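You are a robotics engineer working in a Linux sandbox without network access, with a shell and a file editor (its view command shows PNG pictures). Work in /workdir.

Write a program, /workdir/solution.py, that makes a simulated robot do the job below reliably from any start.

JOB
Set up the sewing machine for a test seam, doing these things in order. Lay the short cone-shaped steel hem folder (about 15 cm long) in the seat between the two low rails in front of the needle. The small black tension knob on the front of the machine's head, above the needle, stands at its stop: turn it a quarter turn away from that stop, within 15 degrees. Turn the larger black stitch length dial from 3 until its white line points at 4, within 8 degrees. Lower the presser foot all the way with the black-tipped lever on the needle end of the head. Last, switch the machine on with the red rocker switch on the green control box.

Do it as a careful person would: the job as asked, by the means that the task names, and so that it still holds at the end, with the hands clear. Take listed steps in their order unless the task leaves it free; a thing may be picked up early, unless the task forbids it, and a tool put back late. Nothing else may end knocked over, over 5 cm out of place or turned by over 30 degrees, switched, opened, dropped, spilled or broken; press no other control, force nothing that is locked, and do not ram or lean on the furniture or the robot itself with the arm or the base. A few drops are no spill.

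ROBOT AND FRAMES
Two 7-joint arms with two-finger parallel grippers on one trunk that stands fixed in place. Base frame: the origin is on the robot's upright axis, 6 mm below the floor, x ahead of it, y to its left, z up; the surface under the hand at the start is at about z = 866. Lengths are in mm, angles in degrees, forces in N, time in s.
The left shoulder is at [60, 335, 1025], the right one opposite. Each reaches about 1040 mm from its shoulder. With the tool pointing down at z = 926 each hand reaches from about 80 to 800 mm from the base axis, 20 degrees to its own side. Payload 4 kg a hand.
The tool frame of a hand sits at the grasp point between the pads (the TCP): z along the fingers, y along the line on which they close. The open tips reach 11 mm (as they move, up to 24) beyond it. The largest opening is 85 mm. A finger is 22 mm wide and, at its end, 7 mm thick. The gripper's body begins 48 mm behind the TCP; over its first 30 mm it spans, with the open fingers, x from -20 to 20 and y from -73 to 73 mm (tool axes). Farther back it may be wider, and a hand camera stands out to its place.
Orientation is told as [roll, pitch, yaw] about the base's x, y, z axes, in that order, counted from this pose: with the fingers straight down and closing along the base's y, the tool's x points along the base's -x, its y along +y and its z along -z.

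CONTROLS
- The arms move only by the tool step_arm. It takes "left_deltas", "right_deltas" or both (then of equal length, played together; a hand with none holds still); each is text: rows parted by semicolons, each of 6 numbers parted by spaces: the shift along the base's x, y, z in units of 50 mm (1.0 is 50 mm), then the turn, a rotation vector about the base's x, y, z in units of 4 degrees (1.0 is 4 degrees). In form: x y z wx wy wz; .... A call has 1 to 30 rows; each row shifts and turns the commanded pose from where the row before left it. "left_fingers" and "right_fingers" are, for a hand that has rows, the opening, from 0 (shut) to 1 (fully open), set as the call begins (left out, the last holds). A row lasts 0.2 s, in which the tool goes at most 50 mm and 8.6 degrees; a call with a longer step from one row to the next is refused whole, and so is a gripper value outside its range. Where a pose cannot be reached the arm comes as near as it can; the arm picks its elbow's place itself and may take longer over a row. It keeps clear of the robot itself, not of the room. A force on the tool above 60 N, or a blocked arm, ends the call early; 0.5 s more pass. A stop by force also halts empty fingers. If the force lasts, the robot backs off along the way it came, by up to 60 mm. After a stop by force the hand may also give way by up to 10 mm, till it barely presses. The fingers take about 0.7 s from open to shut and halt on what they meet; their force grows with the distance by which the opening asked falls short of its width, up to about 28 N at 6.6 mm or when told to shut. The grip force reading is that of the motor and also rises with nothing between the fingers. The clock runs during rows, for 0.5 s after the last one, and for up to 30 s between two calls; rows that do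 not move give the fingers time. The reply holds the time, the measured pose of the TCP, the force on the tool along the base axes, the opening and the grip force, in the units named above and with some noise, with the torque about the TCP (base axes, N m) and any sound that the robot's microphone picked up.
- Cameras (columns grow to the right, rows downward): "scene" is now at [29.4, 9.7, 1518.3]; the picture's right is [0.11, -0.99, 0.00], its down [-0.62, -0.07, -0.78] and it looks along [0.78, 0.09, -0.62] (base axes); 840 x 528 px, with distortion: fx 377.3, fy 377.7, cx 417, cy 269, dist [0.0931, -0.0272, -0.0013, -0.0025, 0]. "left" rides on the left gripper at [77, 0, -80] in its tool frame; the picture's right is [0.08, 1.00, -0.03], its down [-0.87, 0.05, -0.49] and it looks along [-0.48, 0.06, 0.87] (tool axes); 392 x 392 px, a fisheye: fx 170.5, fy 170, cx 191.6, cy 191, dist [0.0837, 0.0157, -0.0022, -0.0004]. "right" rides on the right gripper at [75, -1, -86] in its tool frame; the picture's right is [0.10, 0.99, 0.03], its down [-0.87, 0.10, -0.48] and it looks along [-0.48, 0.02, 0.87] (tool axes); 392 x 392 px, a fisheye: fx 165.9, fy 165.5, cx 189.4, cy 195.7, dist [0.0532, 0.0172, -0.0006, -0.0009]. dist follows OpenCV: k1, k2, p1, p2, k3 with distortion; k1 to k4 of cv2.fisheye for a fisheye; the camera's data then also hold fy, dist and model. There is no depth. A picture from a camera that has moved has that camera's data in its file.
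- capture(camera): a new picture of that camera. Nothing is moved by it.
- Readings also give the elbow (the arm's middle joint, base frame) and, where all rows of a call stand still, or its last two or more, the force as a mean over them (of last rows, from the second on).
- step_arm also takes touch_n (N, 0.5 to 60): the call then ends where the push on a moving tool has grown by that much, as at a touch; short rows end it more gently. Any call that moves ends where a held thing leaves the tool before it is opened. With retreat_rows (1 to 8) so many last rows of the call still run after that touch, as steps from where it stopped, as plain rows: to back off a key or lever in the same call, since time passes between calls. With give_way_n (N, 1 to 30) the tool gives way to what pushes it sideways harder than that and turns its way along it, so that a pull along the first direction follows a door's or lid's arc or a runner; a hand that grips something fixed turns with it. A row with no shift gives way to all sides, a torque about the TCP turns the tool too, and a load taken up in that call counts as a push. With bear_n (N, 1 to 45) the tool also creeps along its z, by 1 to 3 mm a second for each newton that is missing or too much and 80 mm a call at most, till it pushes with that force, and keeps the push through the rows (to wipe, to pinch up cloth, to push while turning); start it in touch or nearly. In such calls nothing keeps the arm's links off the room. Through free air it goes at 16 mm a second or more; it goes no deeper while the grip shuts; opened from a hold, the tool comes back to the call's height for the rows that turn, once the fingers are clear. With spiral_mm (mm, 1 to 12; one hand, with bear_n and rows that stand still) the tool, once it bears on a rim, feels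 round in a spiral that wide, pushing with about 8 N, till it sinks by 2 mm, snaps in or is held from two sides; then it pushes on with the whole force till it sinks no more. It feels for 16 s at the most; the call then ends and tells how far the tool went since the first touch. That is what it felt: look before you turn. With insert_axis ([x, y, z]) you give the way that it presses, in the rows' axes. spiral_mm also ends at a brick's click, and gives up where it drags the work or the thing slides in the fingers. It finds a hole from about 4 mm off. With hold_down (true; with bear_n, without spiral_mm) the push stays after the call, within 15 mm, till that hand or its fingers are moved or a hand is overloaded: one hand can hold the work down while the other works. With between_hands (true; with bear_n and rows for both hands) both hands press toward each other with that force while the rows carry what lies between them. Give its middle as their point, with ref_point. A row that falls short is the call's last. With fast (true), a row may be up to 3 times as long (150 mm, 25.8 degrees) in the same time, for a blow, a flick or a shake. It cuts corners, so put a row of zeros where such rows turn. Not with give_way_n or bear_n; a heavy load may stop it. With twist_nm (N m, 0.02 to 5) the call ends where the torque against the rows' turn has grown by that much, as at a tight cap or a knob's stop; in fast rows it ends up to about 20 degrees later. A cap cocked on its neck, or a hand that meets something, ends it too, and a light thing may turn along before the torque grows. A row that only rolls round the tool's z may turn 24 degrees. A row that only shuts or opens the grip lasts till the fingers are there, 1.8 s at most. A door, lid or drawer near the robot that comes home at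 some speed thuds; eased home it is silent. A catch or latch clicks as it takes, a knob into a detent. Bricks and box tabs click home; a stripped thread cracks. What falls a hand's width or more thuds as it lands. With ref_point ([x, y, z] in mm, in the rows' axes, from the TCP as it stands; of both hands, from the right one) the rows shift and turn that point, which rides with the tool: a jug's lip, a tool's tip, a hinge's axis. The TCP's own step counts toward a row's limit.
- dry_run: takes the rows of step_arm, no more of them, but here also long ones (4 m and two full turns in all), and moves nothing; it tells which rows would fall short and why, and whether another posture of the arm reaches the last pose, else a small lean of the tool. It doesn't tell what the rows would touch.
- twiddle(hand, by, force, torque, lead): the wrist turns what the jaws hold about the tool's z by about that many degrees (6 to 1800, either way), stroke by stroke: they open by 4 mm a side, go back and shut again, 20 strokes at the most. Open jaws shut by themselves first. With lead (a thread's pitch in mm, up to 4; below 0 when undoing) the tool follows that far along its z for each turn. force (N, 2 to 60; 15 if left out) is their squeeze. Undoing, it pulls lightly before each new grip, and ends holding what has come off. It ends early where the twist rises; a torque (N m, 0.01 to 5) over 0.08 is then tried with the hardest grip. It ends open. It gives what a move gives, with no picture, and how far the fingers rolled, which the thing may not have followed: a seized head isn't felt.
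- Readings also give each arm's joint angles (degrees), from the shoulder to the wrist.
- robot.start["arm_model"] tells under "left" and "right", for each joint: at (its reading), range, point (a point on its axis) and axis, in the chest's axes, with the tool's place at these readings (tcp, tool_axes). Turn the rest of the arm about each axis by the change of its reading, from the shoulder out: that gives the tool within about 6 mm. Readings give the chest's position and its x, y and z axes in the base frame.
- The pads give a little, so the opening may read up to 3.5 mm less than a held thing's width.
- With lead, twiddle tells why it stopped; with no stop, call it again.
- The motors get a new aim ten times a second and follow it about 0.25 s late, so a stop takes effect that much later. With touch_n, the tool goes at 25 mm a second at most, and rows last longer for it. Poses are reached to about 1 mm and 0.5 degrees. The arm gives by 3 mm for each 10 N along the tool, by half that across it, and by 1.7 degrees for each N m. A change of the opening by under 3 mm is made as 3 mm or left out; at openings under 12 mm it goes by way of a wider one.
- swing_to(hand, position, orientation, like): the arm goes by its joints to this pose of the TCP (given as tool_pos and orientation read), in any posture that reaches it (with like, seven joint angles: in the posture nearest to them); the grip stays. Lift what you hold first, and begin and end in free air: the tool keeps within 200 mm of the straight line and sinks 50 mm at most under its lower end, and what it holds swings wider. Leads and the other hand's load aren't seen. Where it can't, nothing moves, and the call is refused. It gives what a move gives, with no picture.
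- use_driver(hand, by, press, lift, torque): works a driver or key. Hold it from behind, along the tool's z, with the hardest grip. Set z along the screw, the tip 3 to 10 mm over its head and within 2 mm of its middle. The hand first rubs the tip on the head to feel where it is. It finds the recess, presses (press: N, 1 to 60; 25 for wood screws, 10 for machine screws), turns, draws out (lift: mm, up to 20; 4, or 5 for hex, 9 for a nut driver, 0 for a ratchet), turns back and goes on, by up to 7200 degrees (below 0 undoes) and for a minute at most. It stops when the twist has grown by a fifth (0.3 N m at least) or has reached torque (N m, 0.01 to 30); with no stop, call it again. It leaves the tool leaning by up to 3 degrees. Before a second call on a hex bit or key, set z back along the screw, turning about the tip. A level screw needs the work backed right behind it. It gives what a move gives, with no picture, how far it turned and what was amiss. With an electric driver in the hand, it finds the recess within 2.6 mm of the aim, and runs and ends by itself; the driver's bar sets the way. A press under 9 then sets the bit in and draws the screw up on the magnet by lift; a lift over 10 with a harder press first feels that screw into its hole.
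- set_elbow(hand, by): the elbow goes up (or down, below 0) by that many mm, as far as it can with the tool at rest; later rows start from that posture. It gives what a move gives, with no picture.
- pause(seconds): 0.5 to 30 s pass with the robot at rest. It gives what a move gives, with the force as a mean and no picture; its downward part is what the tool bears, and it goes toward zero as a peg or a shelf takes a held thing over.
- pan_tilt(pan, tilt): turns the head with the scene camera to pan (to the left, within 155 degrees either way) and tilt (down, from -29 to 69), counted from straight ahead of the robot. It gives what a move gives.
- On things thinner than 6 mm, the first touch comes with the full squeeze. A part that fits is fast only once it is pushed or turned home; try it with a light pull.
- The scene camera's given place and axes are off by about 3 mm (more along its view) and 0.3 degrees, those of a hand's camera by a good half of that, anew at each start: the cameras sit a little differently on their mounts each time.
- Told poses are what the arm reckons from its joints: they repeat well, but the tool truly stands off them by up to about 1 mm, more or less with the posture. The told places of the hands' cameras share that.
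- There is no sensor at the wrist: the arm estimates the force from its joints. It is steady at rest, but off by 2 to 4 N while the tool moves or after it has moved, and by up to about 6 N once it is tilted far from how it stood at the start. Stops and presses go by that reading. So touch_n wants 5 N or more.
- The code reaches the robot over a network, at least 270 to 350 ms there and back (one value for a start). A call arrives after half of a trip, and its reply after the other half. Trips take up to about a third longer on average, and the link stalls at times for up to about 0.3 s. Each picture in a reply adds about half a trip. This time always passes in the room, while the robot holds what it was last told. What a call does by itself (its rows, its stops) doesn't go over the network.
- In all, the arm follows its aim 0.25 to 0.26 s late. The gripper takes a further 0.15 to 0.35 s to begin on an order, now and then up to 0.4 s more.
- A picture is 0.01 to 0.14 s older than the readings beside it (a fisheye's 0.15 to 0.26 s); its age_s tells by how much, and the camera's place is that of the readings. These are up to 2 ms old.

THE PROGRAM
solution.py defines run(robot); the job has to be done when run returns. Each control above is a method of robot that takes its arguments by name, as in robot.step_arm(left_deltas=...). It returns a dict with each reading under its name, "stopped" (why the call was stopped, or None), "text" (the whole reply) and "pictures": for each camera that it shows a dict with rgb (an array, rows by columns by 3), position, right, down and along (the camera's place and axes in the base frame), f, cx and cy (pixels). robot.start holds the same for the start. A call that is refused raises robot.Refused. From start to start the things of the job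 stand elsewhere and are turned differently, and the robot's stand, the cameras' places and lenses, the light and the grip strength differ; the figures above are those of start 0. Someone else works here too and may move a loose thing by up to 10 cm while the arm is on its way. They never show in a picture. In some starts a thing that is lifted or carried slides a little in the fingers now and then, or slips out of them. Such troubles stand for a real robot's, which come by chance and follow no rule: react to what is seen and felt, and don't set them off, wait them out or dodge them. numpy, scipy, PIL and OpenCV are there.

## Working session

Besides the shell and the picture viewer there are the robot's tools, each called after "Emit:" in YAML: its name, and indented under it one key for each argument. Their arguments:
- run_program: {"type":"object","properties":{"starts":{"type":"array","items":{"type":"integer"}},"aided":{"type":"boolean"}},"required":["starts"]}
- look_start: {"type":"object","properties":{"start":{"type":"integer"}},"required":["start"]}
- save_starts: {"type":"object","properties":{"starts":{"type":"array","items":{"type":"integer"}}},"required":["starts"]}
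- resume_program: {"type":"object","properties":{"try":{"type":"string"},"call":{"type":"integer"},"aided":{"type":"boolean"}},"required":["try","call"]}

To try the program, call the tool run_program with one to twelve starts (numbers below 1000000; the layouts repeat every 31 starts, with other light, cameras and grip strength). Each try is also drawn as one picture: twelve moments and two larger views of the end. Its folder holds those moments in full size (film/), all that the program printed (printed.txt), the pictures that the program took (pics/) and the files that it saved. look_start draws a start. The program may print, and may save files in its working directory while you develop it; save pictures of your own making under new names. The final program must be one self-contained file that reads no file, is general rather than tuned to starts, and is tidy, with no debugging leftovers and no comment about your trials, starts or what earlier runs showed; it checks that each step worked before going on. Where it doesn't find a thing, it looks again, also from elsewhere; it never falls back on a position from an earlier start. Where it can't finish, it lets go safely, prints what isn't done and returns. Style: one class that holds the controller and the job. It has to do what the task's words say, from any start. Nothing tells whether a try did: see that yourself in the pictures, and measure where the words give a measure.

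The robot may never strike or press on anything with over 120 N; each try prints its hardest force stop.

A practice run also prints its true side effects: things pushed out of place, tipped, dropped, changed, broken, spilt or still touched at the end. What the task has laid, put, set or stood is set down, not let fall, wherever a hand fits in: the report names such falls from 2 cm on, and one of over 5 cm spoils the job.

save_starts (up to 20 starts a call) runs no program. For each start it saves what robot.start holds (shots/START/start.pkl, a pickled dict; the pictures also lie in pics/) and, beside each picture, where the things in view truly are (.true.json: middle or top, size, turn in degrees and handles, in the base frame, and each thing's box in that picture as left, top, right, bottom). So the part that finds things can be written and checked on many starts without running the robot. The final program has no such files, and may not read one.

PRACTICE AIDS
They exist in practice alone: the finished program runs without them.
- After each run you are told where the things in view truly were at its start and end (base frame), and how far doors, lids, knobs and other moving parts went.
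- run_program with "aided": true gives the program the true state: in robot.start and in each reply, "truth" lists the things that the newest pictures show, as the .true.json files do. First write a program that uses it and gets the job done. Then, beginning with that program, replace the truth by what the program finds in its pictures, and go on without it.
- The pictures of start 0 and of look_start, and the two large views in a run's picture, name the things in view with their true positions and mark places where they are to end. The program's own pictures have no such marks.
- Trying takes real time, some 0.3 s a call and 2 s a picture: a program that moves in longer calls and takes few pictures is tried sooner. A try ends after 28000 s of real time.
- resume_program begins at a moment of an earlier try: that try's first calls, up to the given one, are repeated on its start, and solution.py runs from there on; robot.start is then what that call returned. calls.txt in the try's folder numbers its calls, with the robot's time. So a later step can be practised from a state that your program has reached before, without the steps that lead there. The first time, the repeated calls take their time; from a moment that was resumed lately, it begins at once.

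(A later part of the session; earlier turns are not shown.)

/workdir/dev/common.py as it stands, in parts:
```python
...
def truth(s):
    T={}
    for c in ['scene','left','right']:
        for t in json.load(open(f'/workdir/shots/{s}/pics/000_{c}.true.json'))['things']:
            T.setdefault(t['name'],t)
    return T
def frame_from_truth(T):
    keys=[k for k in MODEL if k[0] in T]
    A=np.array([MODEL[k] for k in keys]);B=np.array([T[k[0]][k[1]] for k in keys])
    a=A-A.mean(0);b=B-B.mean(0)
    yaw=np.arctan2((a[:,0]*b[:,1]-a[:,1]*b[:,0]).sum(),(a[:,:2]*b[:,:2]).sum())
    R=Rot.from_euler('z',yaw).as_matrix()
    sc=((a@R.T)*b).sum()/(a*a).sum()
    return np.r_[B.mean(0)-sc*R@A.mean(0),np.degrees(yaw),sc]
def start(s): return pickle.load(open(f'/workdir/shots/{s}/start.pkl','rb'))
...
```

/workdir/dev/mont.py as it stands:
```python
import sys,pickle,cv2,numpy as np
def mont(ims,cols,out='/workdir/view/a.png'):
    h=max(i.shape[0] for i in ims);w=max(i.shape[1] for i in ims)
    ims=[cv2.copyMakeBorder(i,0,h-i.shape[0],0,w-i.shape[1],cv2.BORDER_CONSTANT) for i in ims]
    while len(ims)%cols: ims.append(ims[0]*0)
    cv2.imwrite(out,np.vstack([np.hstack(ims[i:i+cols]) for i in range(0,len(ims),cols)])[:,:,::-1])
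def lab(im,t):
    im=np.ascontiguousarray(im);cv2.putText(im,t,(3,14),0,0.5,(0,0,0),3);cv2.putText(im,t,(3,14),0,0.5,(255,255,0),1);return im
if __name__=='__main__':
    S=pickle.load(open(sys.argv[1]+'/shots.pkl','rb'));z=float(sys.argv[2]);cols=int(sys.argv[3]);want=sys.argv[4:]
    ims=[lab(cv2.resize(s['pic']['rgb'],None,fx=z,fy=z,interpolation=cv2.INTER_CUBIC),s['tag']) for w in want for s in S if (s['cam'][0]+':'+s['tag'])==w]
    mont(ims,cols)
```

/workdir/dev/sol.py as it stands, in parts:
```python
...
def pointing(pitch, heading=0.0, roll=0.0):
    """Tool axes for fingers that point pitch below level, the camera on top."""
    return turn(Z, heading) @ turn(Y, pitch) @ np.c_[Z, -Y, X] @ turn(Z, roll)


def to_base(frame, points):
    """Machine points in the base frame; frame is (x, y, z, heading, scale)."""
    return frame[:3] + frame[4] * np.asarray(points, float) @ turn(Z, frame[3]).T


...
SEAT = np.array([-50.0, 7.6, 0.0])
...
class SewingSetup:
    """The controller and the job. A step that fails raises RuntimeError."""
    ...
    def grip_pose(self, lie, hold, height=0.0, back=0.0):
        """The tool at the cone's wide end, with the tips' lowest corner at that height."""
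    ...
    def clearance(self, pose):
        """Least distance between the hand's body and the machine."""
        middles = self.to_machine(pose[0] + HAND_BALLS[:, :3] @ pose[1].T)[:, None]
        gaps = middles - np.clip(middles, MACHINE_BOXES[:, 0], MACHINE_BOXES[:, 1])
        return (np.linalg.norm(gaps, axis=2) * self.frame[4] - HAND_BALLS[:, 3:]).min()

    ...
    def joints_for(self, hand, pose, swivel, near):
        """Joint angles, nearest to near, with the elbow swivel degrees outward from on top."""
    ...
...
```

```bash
        upper_axes, fore_axes = (np.c_[np.cross(hinge, link), hinge, link] for link in links)
        joints = np.full(7, np.degrees(np.arccos(links[0] @ links[1])))
        for part, m in ((slice(0, 3), upper_axes), (slice(4, 7), fore_axes.T @ pose[1] @ arm["tool"].T)):
            angles = np.degrees(np.arctan2([m[1, 2], np.hypot(m[0, 2], m[1, 2]), m[2, 1]],
                                           [m[0, 2], m[2, 2], -m[2, 0]])) * arm["signs"][part]
            flipped = wrap(angles * [1, -1, 1] + [180, 0, 180])
            joints[part] = min(angles, flipped, key=lambda a: np.sum(wrap(a - near[part]) ** 2))
        return near + wrap(joints - near)

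    def postures(self, route, strain=np.inf, hands=SIDE):
        """(cost, hand, first joint angles) for the ways to follow a route, the best first."""
        found = []
        for hand, swivel, wrist in itertools.product(hands, (0, 15, 30, 45), (-90, 90)):
            track = [np.array([0, 30, 0, 90, wrist, 0, 0.0])]
            for pose in route:
                if track[-1] is not None:
                    track.append(self.joints_for(hand, pose, swivel, track[-1]))
            if track[-1] is None:
                continue
            track, limits = np.array(track[1:]), self.arms[hand]["range"]
            room = np.minimum(track - limits[:, 0], limits[:, 1] - track).min(0)
            jump = np.abs(np.diff(track, axis=0)).max(initial=0)
            cost = np.sum((20 / np.maximum(room, 1)) ** 2) + (jump / 80) ** 2 + (swivel / 50) ** 2
            if room.min() > 5 and cost < strain:
                crossing = max(0, -SIDE[hand] * (route[-1][0] - 300 * route[-1][1][:, 2])[1])
                found.append((cost + (crossing / 130) ** 2 + 0.7 * (hand != self.hand), hand, track[0]))
        return sorted(found, key=lambda option: option[0])

    def swings_clear(self, hand, joints):
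        """Whether the arm stays well above the table and off the machine on its way there."""
        arm = self.arms[hand]
        for angles in np.linspace(self.now[hand + "_joint angles"], joints, 15) * arm["signs"]:
            upper = Rotation.from_euler("ZYZ", angles[:3], degrees=True).as_matrix()
            fore = upper @ turn(Y, angles[3])
            tool = fore @ Rotation.from_euler("ZYZ", angles[4:], degrees=True).as_matrix()
            links = np.array([upper[:, 2], fore[:, 2], tool[:, 2]]) * arm["lengths"][:, None]
            chain = arm["shoulder"] + np.cumsum(links, axis=0)
            if chain[:, 2].min() < self.frame[2] + 190 or self.clearance((chain[2], tool @ arm["tool"])) < 60:
                return False
        return True


def run(robot):
    SewingSetup(robot).run()
E
cat > hook.py <<'E'


# ---- development harness
import pickle, time, traceback, zlib
np.set_printoptions(precision=1, suppress=True, linewidth=200)
_MODEL={('folder seat','top'):[-45.1,7.64,1.62],('thread tension knob','centre'):[-7.72,-0.18,114.0],('thread tension knob','pivot'):[-0.32,-0.14,114.0],
('stitch length dial','centre'):[-17.89,-236.46,123.7],('stitch length dial','pivot'):[-9.81,-236.55,123.7],('presser foot lever','pivot'):[68,65.31,118.9],
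('power switch','pivot'):[-45.01,-371.28,43.53]}
def _who():
    return '/'.join(f.name for f in traceback.extract_stack()[:-2] if f.name in vars(SewingSetup) and f.name not in('run','attempt','play','capture','seat_folder'))
class _Proxy:
    def __init__(s,r):
        s._r=r;s.start=r.start;s.Refused=r.Refused;s.T={};s.job=None;s.note(r.start)
    def note(s,r):
        s.fresh={t['name']:t for t in r.get('truth') or []};s.T.update(s.fresh)
    def __getattr__(s,n):
        def f(**k):
            try: r=getattr(s._r,n)(**k)
            except s.Refused as e:
                print('  REFUSED',n,_who(),str(e)[:200]);raise
            s.note(r);j=s.job
            h=k.get('hand') or j.hand
            if 'time' in r and h:
                p=np.array(r[h+'_tool_pos']);p=j.to_machine(p) if j.frame is not None else p
                ex={a:b for a,b in r.items() if a not in s.start and not any(w in a for w in('joints allow','stopped','mean force','truth'))}
                print('  t%.0f'%r['time'],h[0],_who(),p,'F%.0f'%np.linalg.norm(r[h+'_ft_force']),'w',r[h+'_grip_width'],'q',np.round(r[h+'_joint angles']).astype(int).tolist(),'ez%.0f'%(r[h+'_elbow'][2]-(j.frame[2] if j.frame is not None else 0)),('STOP '+r['stopped'][:110]) if r['stopped'] else '',('EXTRA %s'%ex) if ex else '')
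            return r
        return f
class Dev(SewingSetup):
    def __init__(s,robot):
        px=_Proxy(robot);px.job=s;super().__init__(px);s.shots=[];s.F=None
        T=px.T;keys=[k for k in _MODEL if k[0] in T]
        if keys:
            A=np.array([_MODEL[k] for k in keys]);B=np.array([T[k[0]][k[1]] for k in keys]);a=A-A.mean(0);b=B-B.mean(0)
            yaw=np.degrees(np.arctan2((a[:,0]*b[:,1]-a[:,1]*b[:,0]).sum(),(a[:,:2]*b[:,:2]).sum()));R=turn(Z,yaw)
            sc=((a@R.T)*b).sum()/(a*a).sum();s.F=np.r_[B.mean(0)-sc*R@A.mean(0),yaw,sc]
    def capture(s,camera):
        p=super().capture(camera)
        s.shots.append(dict(tag=_who(),cam=camera,pic=dict(p,rgb=p['rgb'].astype(np.uint8)),T=dict(s.robot.fresh),F=s.F,frame=None if s.frame is None else s.frame.copy(),t=s.now['time']))
        return p
    def align(s,p,r):
        t=time.process_time();ok=super().align(p,r)
        print('ALIGN',len(s.shots)-1,p['camera'],ok,len(s.sightings[-1][1]) if ok else 0,'%.1fs'%(time.process_time()-t),s.frame[:4],'%.3f'%s.frame[4],*(('err',*[to_base(s.frame,q)-to_base(s.F,q) for q in(KNOB,DIAL,ROCKER)]) if s.F is not None else ()))
        return ok
    def dial_angle(s,p):
        a=super().dial_angle(p);print('DIAL %.1f'%(a+60),s.robot.T.get('stitch length dial',{}).get('now'));return a
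    def best_angle(s,p,o,an):
        a=super().best_angle(p,o,an);print('ANGLE',o.__name__,a);return a
    def plan_shift(s,lie):
        t=time.process_time();r=super().plan_shift(lie);print('PLAN',lie,'tool z',r[0][:,2].round(2).tolist(),'goal',r[1],'%.1fs'%(time.process_time()-t));return r
    def true_lie(s):
        f=s.robot.T.get('short hem folder')
        return None if f is None else np.r_[s.to_machine(np.array(f['centre']))[:2],wrap(f['yaw']+180-s.frame[3])]
    if hasattr(SewingSetup,'spot_folder'):
        def spot_folder(s,p,*a,**k):
            t=time.process_time();r=super().spot_folder(p,*a,**k);print('SPOT',len(s.shots)-1,p['camera'],r,'true',s.true_lie(),s.robot.T.get('short hem folder',{}).get('tilt'),'%.1fs'%(time.process_time()-t));return r
    else:
        def spot_folder(s,p,*a,**k): print('SPOT true',s.true_lie(),s.robot.T['short hem folder']['tilt']);return s.true_lie()
        def search_folder(s): s.capture('scene');return s.true_lie()
        def still_holds(s):
            r=super().still_holds();s.capture(s.hand);print('HELD',s.true_lie(),s.robot.T['short hem folder']['tilt']);return r
def run(robot):
    j=Dev(robot)
    try: j.run()
    finally:
        pickle.dump(j.shots,open('shots.pkl','wb'));print('END t',j.now['time'],'knob',j.knob_turned);print(' '*1500)
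E
cat sol.py hook.py > ../solution.py
cat > t.py <<'E'
from common import *
import sol,time,types
from sol import *
class Fake:
    Refused=KeyError
    def __init__(s,st): s.start=st
    def capture(s,camera): return s.start
for s in range(0,40):
    T=truth(s);F=frame_from_truth(T);j=SewingSetup(Fake(start(s)))
    p=j.capture('scene');t=time.time();sc,j.frame=j.guess_frame(p);e0=j.frame-F;ok=j.align(p,(4,2))
    print(s,'%.2f %.1fs'%(sc,time.time()-t),ok,len(j.sightings[0][1]) if ok else 0,e0[:4],(j.frame-F)[:4],'%.3f'%(j.frame-F)[4])
E
python3 t.py
```

```text
0 0.78 3.2s True 87 [-0.5 -1.5  8.1 -1. ] [ 4.9  2.1 -0.1  0.2] 0.006
1 0.26 2.7s False 0 [ -812.8 -1297.2  -147.9   -73.6] [ -812.8 -1297.2  -147.9   -73.6] -0.167
2 0.74 3.2s True 85 [-8.  -6.2  4.1  0.7] [-3.2 -6.3  1.9 -0.2] -0.006
3 0.81 3.2s True 94 [ 2.8 -8.1 -1.4  1.6] [ 4.  -3.   0.8  0. ] -0.004
4 0.59 1.8s True 67 [-4.   5.8 -2.  -0.7] [-3.6  7.8 -4.4  0.2] 0.005
5 0.76 3.2s True 87 [ 6.8  4.6 -4.3  0.5] [ 1.9  2.3 -1.8  0.4] -0.001
6 0.79 2.8s True 86 [-3.  -0.1 -0.7  1.6] [ 2.5 -1.6 -3.3  0.4] 0.007
7 0.65 3.4s True 77 [-0.1 -2.  10.  -2.4] [ 7.4 -2.7  1.3 -0.1] 0.005
8 0.79 3.5s True 87 [-1.  -4.   0.7 -0.2] [ 0.7  0.  -0.5  0. ] -0.001
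9 0.77 3.4s True 93 [-2.9  6.9  1.5 -0.9] [ 1.1  3.7 -2.2 -0. ] 0.005
10 0.60 3.0s True 79 [-6.6  0.6 14.7 -2.8] [ 4.1 -1.4  5.4 -0.3] -0.001
11 0.56 2.0s True 65 [-4.1 -3.8  3.6  1.4] [-5.2 -2.2  4.5  0.3] -0.007
12 0.79 4.1s True 92 [ 5.4 -0.6 -2.8 -0.7] [ 1.1 -2.  -2.2 -0.1] 0.001
13 0.86 4.0s True 94 [ 9.2  4.7 -4.7 -0.9] [ 5.9  3.3 -5.4  0.4] 0.004
14 0.80 3.3s True 96 [16.2  0.6 -6.5 -1.4] [ 7.4  1.1 -3.9  0.1] 0.003
15 0.81 3.3s True 93 [-10.7   3.1   4.3   1.3] [ 3.3  1.2 -1.8  0.1] 0.001
16 0.57 2.3s True 70 [-10.3  -0.9   1.9   1. ] [ 6.2  0.8 -6.6 -0.2] 0.003
17 0.91 3.3s True 98 [ 6.7 11.3 -2.8  0.7] [ 2.9  9.4 -2.2  0.7] 0.008
18 0.70 3.4s True 78 [-4.3  3.6 -0.   1.6] [-2.7  3.8  1.5  0.1] -0.006
19 0.68 3.9s True 88 [-8.9 -0.6 -0.5  2. ] [ 0.8  0.9 -3.   0.1] -0.000
20 0.68 3.3s True 75 [-7.2  3.8  4.6 -0.4] [-10.3   3.1   4.6  -0.3] -0.006
21 0.52 3.4s True 64 [-10.3   1.3   3.6  -0.4] [-3.3  0.4 -0.5 -0.1] -0.005
22 0.79 3.4s True 89 [-6.6  3.2  0.4  1.2] [ 3.2  2.  -3.1  0. ] 0.001
23 0.69 3.9s True 76 [ 2.1 -0.5 -1.9 -0.7] [ 3.  -2.  -3.7  0. ] 0.005
24 0.90 3.7s True 100 [-3.6 -2.4  0.5  0.3] [-0.6 -2.8 -1.8 -0.2] -0.004
25 0.66 2.2s True 75 [-8.  -0.2  4.7 -0.2] [ 1.3 -0.3 -0.7 -0.3] -0.006
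26 0.67 2.6s True 79 [13.6  7.5 -8.4  2. ] [ 0.6  6.5 -1.7  0.4] 0.003
27 0.70 3.1s True 80 [ 3.3  0.4 -1.9  1.3] [-2.6  4.1  1.5  0.1] -0.008
28 0.83 2.8s True 86 [-3.8  2.6  2.1  1.1] [0.4 0.1 0.4 0.1] 0.003
29 0.84 3.5s True 99 [ 7.5  5.4  3.2 -0.5] [-3.5  3.9  5.2  0.5] -0.005
30 0.82 3.4s True 91 [ 4.6  5.6  3.2 -1.4] [1.7 4.2 1.  0. ] 0.000
31 0.70 3.1s True 82 [3.5 8.9 3.1 0.4] [ 8.2  9.4 -0.8  0.5] 0.005
32 0.27 3.5s False 0 [336.3 268.6 -86.3  51.1] [336.3 268.6 -86.3  51.1] -0.107
33 0.70 3.8s True 77 [ 1.3  5.   4.1 -0.3] [-1.1  5.9  4.5  0.3] -0.003
34 0.65 2.8s True 73 [-8.4  4.5  7.2 -0.2] [2.8 3.8 2.  0.1] -0.003
35 0.65 3.8s True 70 [ 3.6  7.1 -2.  -0.4] [ 7.7  3.4 -4.6  0.1] 0.004
36 0.63 3.2s True 71 [18.   2.2 -4.3  0.7] [6.2 2.1 1.9 0.4] 0.003
37 0.66 3.6s True 70 [-0.8  1.6 -0.7  0.1] [ 3.7  2.9 -4.3  0.2] 0.005
38 0.71 3.6s True 79 [ 0.7 -4.7 -7.2  2.6] [ 0.2 -2.3 -3.7  0.2] -0.001
39 0.75 3.7s True 83 [-8.4  2.9  9.3  0.6] [ 3.9  0.9  2.5 -0. ] 0.002
```

Emit:
run_program:
  starts: [1,22,13]
  aided: true

```text
start 1: the program ran to its end; ended at 370 s after 183 calls; force stops 0; side effects: none; picture: runs/006_start1/film.png
truly, at the start (base frame, mm): short hem folder middle [303.0, -464.0, 918.0], turned -49.0 degrees; folder seat top [642.0, -673.0, 910.0], turned -138.0 degrees; thread tension knob middle [662.0, -708.0, 1029.0], turned to 0.0 degrees (shut 0.0, open 180.0); stitch length dial middle [469.0, -866.0, 1039.0], turned to 40.0 degrees (shut 0.0, open 120.0); presser foot lever middle [742.0, -683.0, 1063.0], turned to 58.9 degrees (shut 0.0, open 60.0); power switch middle [343.0, -940.0, 957.0], turned to -12.0 degrees (shut -12.0, open 12.0); flat screwdriver middle [300.0, -655.0, 924.0], turned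 -151.0 degrees
truly, at the end (base frame, mm): short hem folder middle [638.0, -668.0, 920.0], turned 132.0 degrees; folder seat top [642.0, -673.0, 910.0], turned -138.0 degrees; thread tension knob middle [662.0, -708.0, 1029.0], turned to 88.0 degrees (shut 0.0, open 180.0); stitch length dial middle [469.0, -866.0, 1039.0], turned to 81.9 degrees (shut 0.0, open 120.0); presser foot lever middle [740.0, -681.0, 1011.0], turned to -0.0 degrees (shut 0.0, open 60.0); power switch middle [344.0, -941.0, 957.0], turned to 12.0 degrees (shut -12.0, open 12.0); lid middle [177.0, -899.0, 1041.0], turned -12.0 degrees; oil bottle middle [177.0, -899.0, 977.0], turned -12.0 degrees; handwheel middle [430.0, -996.0, 1098.0], turned to 0.0 degrees (shut 0.0, open 360.0); sew button middle [299.0, -980.0, 958.0], slid to -0.0 (shut 0.0, open 5.0); reverse lever middle [472.0, -846.0, 978.0], turned to -0.0 degrees (shut 0.0, open 22.0); bobbin winder lever middle [541.0, -891.0, 1161.0], turned to 36.0 degrees (shut 36.0, open -14.0); flat screwdriver middle [300.0, -655.0, 924.0], turned -151.0 degrees; control box cable middle [431.0, -993.0, 914.0]; cut tape length middle [64.0, -1005.0, 909.0], its own corners [[186.0, -939.0, 909.0], [142.0, -891.0, 909.0], [-58.0, -1070.0, 909.0], [-14.0, -1119.0, 909.0]], 100% lying open; empty bobbin middle [212.0, -1122.0, 914.0], turned -89.0 degrees
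truly, parts that move: thread tension knob turns from 0 (shut) to 180 (open) degrees: 0 at the start, 0 to 88 on the way, 88 at the end; stitch length dial turns from 0 (shut) to 120 (open) degrees: 40 at the start, 40 to 81.9 on the way, 81.9 at the end; presser foot lever turns from 0 (shut) to 60 (open) degrees: 58.9 at the start, -0 to 58.9 on the way, -0 at the end; power switch turns from -12 (shut) to 12 (open) degrees: -12 at the start, -12 to 12 on the way, 12 at the end; reverse lever turns from 0 (shut) to 22 (open) degrees: -0 at the start, -0 to -0 on the way, -0 at the end; bobbin winder lever turns from 36 (shut) to -14 (open) degrees: 36 at the start, 36 to 36 on the way, 36 at the end; presser foot slides from 0 (shut) to 14 (open) mm: 12.1 at the start, 0 to 12.1 on the way, -0 at the end; bobbin slide plate slides from 0 (shut) to 85 (open) mm: 0 at the start, 0 to 0 on the way, 0 at the end
 -371.6   78. ] F3 w 0.0 q [-69, 35, 1, 75, -17, 43, 31] ez460  
  t360 r switch_on/press_home/shift [ -34.3 -371.7   77.9] F5 w 0.0 q [-69, 35, 1, 75, -17, 42, 32] ez460  
  t361 r switch_on/press_home/shift [ -33.3 -371.7   76.3] F6 w 0.0 q [-69, 35, 1, 75, -17, 42, 31] ez459  
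  t362 r switch_on/press_home/shift [ -35.1 -371.1   72.5] F6 w 0.0 q [-69, 35, 1, 76, -17, 42, 32] ez459  EXTRA {'heard': 'click'}
  t363 r switch_on/press_home/shift [ -35.1 -371.1   72.6] F8 w 0.0 q [-69, 35, 1, 76, -17, 42, 32] ez459  
  t364 r switch_on/press_home/shift [ -35.1 -371.1   72.6] F11 w 0.0 q [-69, 35, 1, 76, -17, 41, 32] ez459  
  t366 r switch_on/shift [ -34.8 -371.4   93.6] F1 w 0.0 q [-69, 34, 2, 73, -16, 46, 30] ez463  
  t368 r switch_on/move [-123.  -370.8  103.6] F2 w 0.0 q [-75, 23, -1, 91, -19, 40, 38] ez504  
ANGLE rocker_outline 6
  t370 r withdraw/move [-149.  -371.6  235.2] F0 w 0.0 q [-74, 15, 2, 76, -16, 63, 32] ez521  
The machine is set up.
END t 369.8 knob 89.5997745043427

start 22: the program ran to its end; ended at 1100 s after 590 calls; force stops 0; side effects: none; picture: runs/006_start22/film.png
truly, at the start (base frame, mm): short hem folder middle [651.0, -70.0, 878.0], turned 23.0 degrees; folder seat top [899.0, 85.0, 870.0], turned -85.0 degrees; thread tension knob middle [937.0, 81.0, 983.0], turned to 0.0 degrees (shut 0.0, open 180.0); stitch length dial middle [947.0, -156.0, 992.0], turned to 40.0 degrees (shut 0.0, open 120.0); presser foot lever middle [965.0, 156.0, 1016.0], turned to 59.2 degrees (shut 0.0, open 60.0); power switch middle [931.0, -294.0, 914.0], turned to -12.0 degrees (shut -12.0, open 12.0); lid middle [726.0, 238.0, 994.0], turned -29.0 degrees
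truly, at the end (base frame, mm): short hem folder middle [712.0, 70.0, 878.0], turned -176.0 degrees; folder seat top [899.0, 85.0, 870.0], turned -85.0 degrees; thread tension knob middle [937.0, 81.0, 983.0], turned to 0.0 degrees (shut 0.0, open 180.0); stitch length dial middle [947.0, -156.0, 992.0], turned to 40.0 degrees (shut 0.0, open 120.0); presser foot lever middle [965.0, 156.0, 1016.0], turned to 59.2 degrees (shut 0.0, open 60.0); power switch middle [931.0, -294.0, 914.0], turned to -12.0 degrees (shut -12.0, open 12.0); lid middle [726.0, 238.0, 994.0], turned -29.0 degrees; oil bottle middle [726.0, 238.0, 934.0], turned -29.0 degrees; needle bar middle [992.0, 105.0, 949.0], slid to 0.0 (shut 0.0, open 30.0); flat screwdriver middle [719.0, -277.0, 883.0], turned -48.0 degrees; reverse lever middle [934.0, -142.0, 935.0], turned to -0.0 degrees (shut 0.0, open 22.0); canvas test swatch middle [818.0, 344.0, 870.0], its own corners [[716.0, 369.0, 869.0], [724.0, 302.0, 869.0], [919.0, 324.0, 869.0], [911.0, 390.0, 869.0]], 100% lying open; bobbin winder lever middle [1007.0, -115.0, 1108.0], turned to 36.0 degrees (shut 36.0, open -14.0); presser foot middle [1002.0, 106.0, 917.0], slid to 11.6 (shut 0.0, open 14.0); bobbin slide plate middle [987.0, 161.0, 869.0], slid to 0.0 (shut 0.0, open 80.0)
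truly, parts that move: thread tension knob turns from 0 (shut) to 180 (open) degrees: 0 at the start, 0 to 0 on the way, 0 at the end; stitch length dial turns from 0 (shut) to 120 (open) degrees: 40 at the start, 40 to 40 on the way, 40 at the end; presser foot lever turns from 0 (shut) to 60 (open) degrees: 59.2 at the start, 59.2 to 59.2 on the way, 59.2 at the end; power switch turns from -12 (shut) to 12 (open) degrees: -12 at the start, -12 to -12 on the way, -12 at the end; reverse lever turns from 0 (shut) to 22 (open) degrees: -0 at the start, -0 to -0 on the way, -0 at the end; bobbin winder lever turns from 36 (shut) to -14 (open) degrees: 36 at the start, 36 to 36 on the way, 36 at the end; presser foot slides from 0 (shut) to 14 (open) mm: 11.6 at the start, 11.6 to 11.6 on the way, 11.6 at the end; bobbin slide plate slides from 0 (shut) to 80 (open) mm: 0 at the start, 0 to 0 on the way, 0 at the end
   13.    24.3] F2 w 49.1 q [60, 48, 47, 93, -28, 17, -16] ez437  
  t1090 l shift_folder/release_folder/shift [-261.8   12.8   49.3] F4 w 49.1 q [62, 46, 49, 92, -26, 21, -16] ez446  
  t1092 l shift_folder/move [-297.    12.8   90.9] F3 w 85.3 q [69, 41, 55, 95, -23, 24, -19] ez471  
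ALIGN 124 left True 43 1.6s [943.8  81.2 869.4   5. ] 1.004 err [-1.2 -0.6  1.2] [-0.7 -0.4  1.1] [-0.3 -0.4  1.2]
SPOT true [-230.9    9.    -1. ] 0
Trouble while trying to lay the hem folder in its seat: the folder does not lie between the rails
  t1096 l let_go/grip [-297.    12.9   90.9] F2 w 85.3 q [69, 41, 55, 95, -23, 24, -19] ez471  
  t1098 l let_go/shift [-326.1   13.   125.5] F4 w 85.3 q [76, 37, 61, 97, -20, 28, -21] ez489  
  t1100 l let_go/withdraw/move [-326.2   13.4  235.1] F3 w 85.3 q [79, 32, 68, 84, -15, 46, -22] ez512  
Not done: lay the hem folder in its seat; turn the tension knob; set the stitch length dial to 4; lower the presser foot; switch the machine on
END t 1099.8 knob 0.0

start 13: the program ran to its end; ended at 34 s after 12 calls; force stops 0; side effects: none; picture: runs/006_start13/film.png
truly, at the start (base frame, mm): short hem folder middle [370.0, -356.0, 874.0], turned -168.0 degrees; folder seat top [593.0, -196.0, 866.0], turned -90.0 degrees; thread tension knob middle [631.0, -204.0, 978.0], turned to 0.0 degrees (shut 0.0, open 180.0); stitch length dial middle [622.0, -439.0, 988.0], turned to 40.0 degrees (shut 0.0, open 120.0); presser foot lever middle [664.0, -132.0, 1012.0], turned to 60.0 degrees (shut 0.0, open 60.0); power switch middle [595.0, -573.0, 911.0], turned to -12.0 degrees (shut -12.0, open 12.0); flat screwdriver middle [499.0, -428.0, 880.0], turned -125.0 degrees; bobbin winder lever middle [684.0, -403.0, 1102.0], turned to 36.0 degrees (shut 36.0, open -14.0); lid middle [460.0, -621.0, 990.0], turned 8.0 degrees; reverse lever middle [609.0, -424.0, 930.0], turned to -0.0 degrees (shut 0.0, open 22.0); canvas test swatch middle [534.0, 66.0, 866.0], its own corners [[434.0, 98.0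, 865.0], [438.0, 31.0, 865.0], [632.0, 38.0, 866.0], [629.0, 103.0, 865.0]], 100% lying open; oil bottle middle [460.0, -621.0, 929.0], turned 8.0 degrees; handwheel middle [689.0, -547.0, 1043.0], turned to 0.0 degrees (shut 0.0, open 360.0)
truly, at the end (base frame, mm): short hem folder middle [370.0, -356.0, 874.0], turned -168.0 degrees; folder seat top [593.0, -196.0, 866.0], turned -90.0 degrees; thread tension knob middle [631.0, -204.0, 978.0], turned to 0.0 degrees (shut 0.0, open 180.0); stitch length dial middle [622.0, -439.0, 988.0], turned to 40.0 degrees (shut 0.0, open 120.0); presser foot lever middle [664.0, -132.0, 1012.0], turned to 60.0 degrees (shut 0.0, open 60.0); power switch middle [595.0, -573.0, 911.0], turned to -12.0 degrees (shut -12.0, open 12.0); lid middle [460.0, -621.0, 990.0], turned 8.0 degrees; oil bottle middle [460.0, -621.0, 929.0], turned 8.0 degrees
truly, parts that move: thread tension knob turns from 0 (shut) to 180 (open) degrees: 0 at the start, 0 to 0 on the way, 0 at the end; stitch length dial turns from 0 (shut) to 120 (open) degrees: 40 at the start, 40 to 40 on the way, 40 at the end; presser foot lever turns from 0 (shut) to 60 (open) degrees: 60 at the start, 60 to 60 on the way, 60 at the end; power switch turns from -12 (shut) to 12 (open) degrees: -12 at the start, -12 to -12 on the way, -12 at the end; bobbin winder lever turns from 36 (shut) to -14 (open) degrees: 36 at the start, 36 to 36 on the way, 36 at the end; reverse lever turns from 0 (shut) to 22 (open) degrees: -0 at the start, -0 to -0 on the way, -0 at the end; handwheel turns from 0 (shut) to 360 (open) degrees: 0 at the start, 0 to 0 on the way, 0 at the end
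neither arm reaches there
  t23 l find_machine/park/swing [-372.7  700.8  361.9] F1 w 85.0 q [-37, -13, 2, 86, 0, 96, 2] ez576  
  t24 r find_machine/park/swing [-474.6 -326.4  361.7] F1 w 85.0 q [-65, -16, 0, 88, -3, 98, 17] ez570  
ALIGN 1 scene True 103 0.0s [ 644.9 -200.1  859.     0.8] 0.999 err [ 6.4  3.3 -5.2] [ 8.1  2.4 -5.2] [ 9.   1.7 -5.5]
Trouble while trying to find the machine: neither arm reaches there
  t30 l find_machine/park/swing [-372.9  700.8  361.9] F1 w 85.0 q [-37, -13, 2, 86, 0, 96, 2] ez576  
  t32 r find_machine/park/swing [-474.7 -326.3  361.8] F1 w 85.0 q [-67, -16, -1, 88, -4, 98, 18] ez570  
ALIGN 2 scene True 103 0.0s [ 644.7 -200.1  859.     0.8] 0.999 err [ 6.2  3.4 -5.3] [ 7.9  2.5 -5.2] [ 8.8  1.8 -5.5]
Trouble while trying to find the machine: neither arm reaches there
Not done: find the machine; lay the hem folder in its seat; turn the tension knob; set the stitch length dial to 4; lower the presser foot; switch the machine on
END t 33.0 knob 0.0
```

```bash
cd /workdir; grep -E "^(ALIGN|SPOT|HELD|PLAN|DIAL|ANGLE|Trouble)|REFUSED|EXTRA" runs/006_start1/printed.txt | sed 's/  */ /g' | cut -c1-140 | awk '!/ALIGN/ || NR%2==0'; grep PLAN runs/006_start22/printed.txt | head -3
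cd dev; cat > t.py <<'E'
from common import *
from sol import *
class Fake:
    Refused=KeyError
    def __init__(s,st): s.start=st
def show(j,route,hands=('left','right')):
  for hand in hands:
    for sw in(0,30):
      for w in(-90,90):
        q=np.array([0,30,0,90,w,0,0.]);o=[]
        for p in route:
            q=j.joints_for(hand,p,sw,q)
            if q is None:o.append(None);break
            o.append(q.round().astype(int).tolist())
        print(hand,sw,o)
j=SewingSetup(Fake(start(13)));j.frame=frame_from_truth(truth(13))
views = [(to_base(j.frame, place), pointing(pitch, j.frame[3], roll)) for place, pitch, roll in (([-250, -20, 230], 45, 0), ([-190, -150, 190], 35, 20),([-150, 10, 160], 40, -20))]
show(j,views);print([(round(c,1),h) for c,h,q in j.postures(views)])
j=SewingSetup(Fake(start(22)));j.frame=frame_from_truth(truth(22))
lie=np.array([-231,9,-1.])
for pitch in(55,48):
    hold=pointing(pitch);route=[j.grip_pose(lie,hold,210),j.grip_pose(lie,hold,back=75),j.grip_pose(lie,hold),j.grip_pose(SEAT,hold,38)]
    print([round(j.clearance(p)) for p in route],[(round(c,1),h) for c,h,q in j.postures(route)]);show(j,route,['left'])
E
python3 t.py
```

```text
ALIGN 1 right True 100 0.1s [ 672.1 -714.6 903.5 -47.8] 1.064 err [ 4.4 -0.7 -4. ] [ 4.3 -3.2 -4. ] [ 4. -4.5 -4.5]
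ALIGN 3 right True 95 0.1s [ 669.5 -714.3 906.8 -47.8] 1.057 err [ 1.9 -0.5 -1.5] [ 3. -1.7 -1.5] [ 3.5 -2.5 -1.5]
PLAN [-408.3 -98. 178.8] tool z [0.0, 0.0, -1.0] goal [-230. 7.6 89.4] 0.1s
ALIGN 5 right False 0 0.0s [ 669.5 -714.3 906.8 -47.8] 1.057 err [ 1.9 -0.5 -1.5] [ 3. -1.7 -1.5] [ 3.5 -2.5 -1.5]
SPOT true [-408.3 -98. 178.8] 0
HELD [-401.5 -100.4 177.8] 0
HELD [-401.5 -100.4 177.8] 0
ALIGN 8 right False 0 0.0s [ 669.5 -714.3 906.8 -47.8] 1.057 err [ 1.9 -0.5 -1.5] [ 3. -1.7 -1.5] [ 3.5 -2.5 -1.5]
SPOT true [-401.5 -100.4 177.8] 0
PLAN [-401.5 -100.4 177.8] tool z [0.0, 0.0, -1.0] goal [-230. 7.6 88.9] 0.1s
SPOT true [-401.5 -100.4 177.8] 0
HELD [-401.4 -101.7 177.8] 0
HELD [-230.7 7.9 88.8] 0
SPOT true [-230. 7.2 88.8] 0
PLAN [-230. 7.2 88.8] tool z [0.0, 0.0, -1.0] goal [-230. 7.6 0. ] 0.0s
 REFUSED swing_to shift_folder/engage/swing it found no way there; nothing moved
SPOT true [-230. 7.2 88.8] 0
HELD [-230. 7.2 88.8] 0
HELD [-209.6 1.5 58.8] 0
SPOT true [-207. 1.4 58.9] 0
PLAN [-207. 1.4 58.9] tool z [0.0, 0.0, -1.0] goal [-230. 7.6 0. ] 0.0s
ALIGN 17 right False 0 0.0s [ 667.3 -712.1 908.7 -47.9] 1.055 err [-0.3 1.6 0.2] [0.8 1. 0.2] [1.4 0.6 0.4]
SPOT true [-207. 1.4 58.9] 0
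HELD [-207. 1.4 57.9] 0
HELD [-229.4 7.6 -0.1] 0
ALIGN 20 right False 0 0.0s [ 667.3 -712.1 908.7 -47.9] 1.055 err [-0.3 1.6 0.2] [0.8 1. 0.2] [1.4 0.6 0.4]
SPOT true [-229.4 7.6 -0.1] 0
PLAN [-229.4 7.6 -0.1] tool z [0.57, 0.0, -0.82] goal [-50. 7.6 0. ] 0.0s
SPOT true [-229.3 7.6 -0.1] 0
HELD [-229.3 7.6 -0.1] 0
HELD [-204.4 6.8 -1.1] 0
SPOT true [-204.3 6.8 -1.1] 0
PLAN [-204.3 6.8 -1.1] tool z [0.57, 0.0, -0.82] goal [-50. 7.6 0. ] 0.0s
ALIGN 25 right True 29 0.1s [ 667.5 -711.7 909. -47.8] 1.057 err [-0.2 2. 0.7] [1. 0.9 0.6] [1.6 0.2 0.7]
SPOT true [-204.2 6.8 -1.2] 0
HELD [-204.3 8.1 -1.2] 0
HELD [-49.4 7.1 -0.2] 0
ALIGN 28 right True 41 0.2s [ 667.2 -711.2 909.4 -47.8] 1.055 err [-0.4 2.5 1. ] [0.9 1.6 0.9] [1.6 1. 1.1]
SPOT true [-48.9 7. -0.2] 0
ALIGN 29 right True 71 0.2s [ 667. -711. 909.1 -47.8] 1.055 err [-0.6 2.7 0.6] [0.8 1.9 0.6] [1.5 1.3 0.8]
ALIGN 31 right True 44 0.2s [ 667.9 -712.3 908.4 -47.9] 1.058 err [0.2 1.5 0.1] [1. 0.5 0.1] [ 1.4 -0.2 0.1]
ALIGN 33 right True 50 0.3s [ 667.8 -712.2 908.4 -47.9] 1.058 err [0.2 1.6 0.2] [1.1 0.5 0.2] [ 1.4 -0.3 0.1]
DIAL 39.9 40.0
DIAL 82.2 81.9
ALIGN 37 right True 59 0.3s [ 668. -712.4 908.3 -47.9] 1.058 err [0.4 1.4 0.2] [1. 0.3 0.2] [ 1.3 -0.4 0.1]
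ANGLE paddle_outline 4
ALIGN 38 right True 44 0.4s [ 667.9 -712.3 908.5 -48. ] 1.058 err [0.3 1.4 0.3] [0.9 0.5 0.3] [ 1.1 -0. 0.2]
 t362 r switch_on/press_home/shift [ -35.1 -371.1 72.5] F6 w 0.0 q [-69, 35, 1, 76, -17, 42, 32] ez459 EXTRA {'heard': 'click'}
ANGLE rocker_outline 6
PLAN [-302.6 -124.3 -161.9] tool z [-0.34, 0.0, -0.94] goal [-230.     7.6 -161.9] 0.1s
PLAN [-300.  -126.7 -160.9] tool z [-0.34, 0.0, -0.94] goal [-230.     7.6 -160.9] 0.1s
PLAN [-230.9    8.  -161.9] tool z [-0.64, 0.0, -0.77] goal [-230.     7.6 -161.9] 0.1s
left 0 [[79, 38, 0, 60, -134, -77, 92], None]
left 0 [[79, 38, 0, 60, 46, 77, -88], None]
left 30 [[61, 43, -41, 60, -109, -91, 83], None]
left 30 [[61, 43, -41, 60, 71, 91, -97], None]
right 0 [[45, -20, 0, 130, -135, -44, 110], [-11, -15, 0, 144, -114, 10, 100], [36, 1, 0, 134, -92, -26, 87]]
right 0 [[45, -20, 0, 130, 45, 44, -70], [-11, -15, 0, 144, 66, -10, -80], [36, 1, 0, 134, 88, 26, -93]]
right 30 [[100, -27, 30, 130, -119, -68, 88], [54, -24, 41, 144, -80, -21, 64], [139, -22, 83, 134, -89, -56, 87]]
right 30 [[100, -27, 30, 130, 61, 68, -92], [54, -24, 41, 144, 100, 21, -116], [139, -22, 83, 134, 91, 56, -93]]
[]
[229, 246, 203, 21] [(np.float64(1.7), 'left'), (np.float64(1.7), 'left'), (np.float64(1.8), 'left'), (np.float64(2.2), 'left'), (np.float64(2.4), 'left'), (np.float64(2.5), 'left'), (np.float64(2.7), 'left'), (np.float64(2.9), 'left')]
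left 0 [[32, 30, 0, 67, 24, 56, -44], [35, 32, 0, 91, 39, 34, -67], [32, 41, 0, 88, 44, 29, -70], [23, 61, 0, 38, 20, 51, -36]]
left 0 [[32, 30, 0, 67, 24, 56, -44], [35, 32, 0, 91, 39, 34, -67], [32, 41, 0, 88, 44, 29, -70], [23, 61, 0, 38, 20, 51, -36]]
left 30 [[8, 35, -47, 67, -125, -68, 120], [6, 40, -47, 91, -109, -54, 93], [8, 47, -42, 88, -103, -49, 91], [14, 63, -33, 38, -126, -58, 133]]
left 30 [[8, 35, -47, 67, 55, 68, -60], [6, 40, -47, 91, 71, 54, -87], [8, 47, -42, 88, 77, 49, -89], [14, 63, -33, 38, 54, 58, -47]]
[245, 270, 220, 38] [(np.float64(1.6), 'left'), (np.float64(1.6), 'left'), (np.float64(1.7), 'left'), (np.float64(1.9), 'left'), (np.float64(2.0), 'left'), (np.float64(2.0), 'left'), (np.float64(2.5), 'left'), (np.float64(2.5), 'left'), (np.float64(4.8), 'right'), (np.float64(4.8), 'right'), (np.float64(4.9), 'right'), (np.float64(5.2), 'right'), (np.float64(5.5), 'right'), (np.float64(5.6), 'right'), (np.float64(5.8), 'right'), (np.float64(6.1), 'right')]
left 0 [[34, 26, 0, 76, 34, 47, -54], [38, 31, 0, 100, 62, 30, -92], [34, 40, 0, 95, 70, 26, -98], [24, 56, 0, 52, 32, 38, -48]]
left 0 [[34, 26, 0, 76, 34, 47, -54], [38, 31, 0, 100, 62, 30, -92], [34, 40, 0, 95, 70, 26, -98], [24, 56, 0, 52, 32, 38, -48]]
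left 30 [[5, 33, -51, 76, -115, -63, 109], [7, 39, -48, 100, -94, -55, 77], [9, 47, -42, 95, -88, -50, 76], [12, 60, -35, 52, -112, -49, 118]]
left 30 [[5, 33, -51, 76, 65, 63, -71], [7, 39, -48, 100, 86, 55, -103], [9, 47, -42, 95, 92, 50, -104], [12, 60, -35, 52, 68, 49, -62]]
```

```bash
cd /workdir && sed 's/  */ /g; s/shift_folder\///' runs/006_start1/printed.txt | cut -c1-230 | grep -n -B3 -A0 "HELD" | grep -v "^--" | head -42 | sed 's/the force on the tool changed by as much.*/TOUCH/'; grep PLAN runs/006_start22/printed.txt | sed -n 4,8p
```

```text
20- t59 r pick_folder/shift [-384.1 -104.1 23.2] F2 w 58.4 q [82, -33, 90, 124, -142, -63, -61] ez476 
21- t61 r pick_folder/grip [-384.1 -104.1 23.5] F2 w 40.9 q [82, -33, 90, 123, -142, -63, -61] ez476 
22- t62 r pick_folder/shift [-383.8 -104. 59.9] F2 w 33.9 q [78, -31, 83, 119, -147, -69, -58] ez482 
23:HELD [-401.5 -100.4 177.8] 0
24- t64 r carry_folder/move [-383.3 -103.4 59.5] F2 w 0.0 q [78, -31, 83, 119, -147, -69, -58] ez482 STOP stopped in row 1 (right hand): the held thing left the tool; the commanded pose is now the measured one 
25:HELD [-401.5 -100.4 177.8] 0
40- t82 r pick_folder/shift [-376.2 -105.6 23.5] F1 w 58.4 q [83, -33, 91, 122, -142, -63, -61] ez474 
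41- t84 r pick_folder/grip [-376.4 -105.6 23.7] F1 w 40.9 q [83, -33, 91, 122, -142, -63, -61] ez474 
42- t85 r pick_folder/shift [-376.2 -105.9 59.2] F3 w 40.9 q [78, -31, 85, 118, -146, -69, -58] ez482 
43:HELD [-401.4 -101.7 177.8] 0
44- t90 r carry_folder/move [-235.3 -16.9 58.2] F2 w 40.9 q [121, -34, 130, 88, -153, -71, -134] ez470 
45:HELD [-230.7 7.9 88.8] 0
63- t134 r pick_folder/shift [-235.4 -18.2 24.1] F2 w 58.1 q [-27, 29, -1, 90, 0, 61, 67] ez487 
64- t136 r pick_folder/grip [-235.3 -18.2 24.4] F2 w 40.9 q [-27, 29, -1, 90, 0, 61, 67] ez487 
65- t138 r pick_folder/shift [-235.7 -18.5 60.1] F2 w 40.9 q [-27, 26, -1, 86, 0, 67, 67] ez494 
66:HELD [-230. 7.2 88.8] 0
67- t140 r carry_folder/move [-248.8 -8.1 58.2] F0 w 29.0 q [-20, 26, 8, 88, -4, 66, 31] ez497 STOP stopped in row 7 (right hand): the held thing left the tool; the commanded pose is now the measured one 
68:HELD [-209.6 1.5 58.8] 0
84- t161 r pick_folder/shift [-224.1 -17. 22.3] F1 w 58.4 q [-27, 30, -1, 88, 0, 62, 37] ez481 
85- t163 r pick_folder/grip [-224.1 -17. 22.1] F1 w 40.9 q [-27, 30, -1, 88, 0, 62, 37] ez481 
86- t165 r pick_folder/shift [-224.2 -16.7 58.4] F3 w 40.9 q [-27, 28, -1, 84, 0, 68, 37] ez489 
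87:HELD [-207. 1.4 57.9] 0
88- t168 r carry_folder/move [-255.1 12.3 57.4] F1 w 40.9 q [-13, 26, 12, 88, -6, 66, -21] ez495 
89:HELD [-229.4 7.6 -0.1] 0
106- t196 r pick_folder/shift [-258.1 12.5 23.4] F1 w 58.1 q [-2, 16, 7, 124, 62, 23, -95] ez520 
107- t198 r pick_folder/grip [-258.1 12.8 24.3] F1 w 40.9 q [-2, 16, 7, 124, 61, 23, -95] ez520 
108- t200 r pick_folder/shift [-258.2 12.7 59.9] F2 w 40.9 q [-5, 12, 2, 121, 50, 29, -82] ez528 
109:HELD [-229.3 7.6 -0.1] 0
110- t202 r carry_folder/move [-198.6 12.6 59. ] F2 w 0.0 q [-12, 18, 2, 112, 43, 27, -69] ez517 STOP stopped in row 4 (right hand): the held thing left the tool; the commanded pose is now the measured one 
111:HELD [-204.4 6.8 -1.1] 0
126- t223 r pick_folder/shift [-232.9 13. 24.3] F1 w 58.1 q [-3, 18, 8, 120, 56, 22, -88] ez515 
127- t225 r pick_folder/grip [-232.8 13. 24.3] F1 w 40.9 q [-3, 18, 8, 120, 56, 22, -88] ez515 
128- t227 r pick_folder/shift [-232.9 12.9 60.2] F3 w 40.9 q [-7, 14, 3, 117, 47, 28, -76] ez524 
129:HELD [-204.3 8.1 -1.2] 0
130- t230 r carry_folder/move [-78.5 11.8 58.3] F2 w 40.9 q [-24, 30, -3, 92, 34, 30, -51] ez480 
131:HELD [-49.4 7.1 -0.2] 0
PLAN [-229.7    7.9 -162. ] tool z [-0.64, 0.0, -0.77] goal [-230.     7.6 -162. ] 0.1s
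PLAN [-229.8    7.9 -162. ] tool z [-0.64, 0.0, -0.77] goal [-230.     7.6 -162. ] 0.1s
PLAN [-229.     6.8 -162. ] tool z [-0.64, 0.0, -0.77] goal [-230.     7.6 -162. ] 0.1s
PLAN [-228.9    7.8 -163. ] tool z [-0.64, 0.0, -0.77] goal [-230.     7.6 -163. ] 0.1s
PLAN [-234.    17.2 -169. ] tool z [-0.64, 0.0, -0.77] goal [-230.     7.6 -169. ] 0.1s
```

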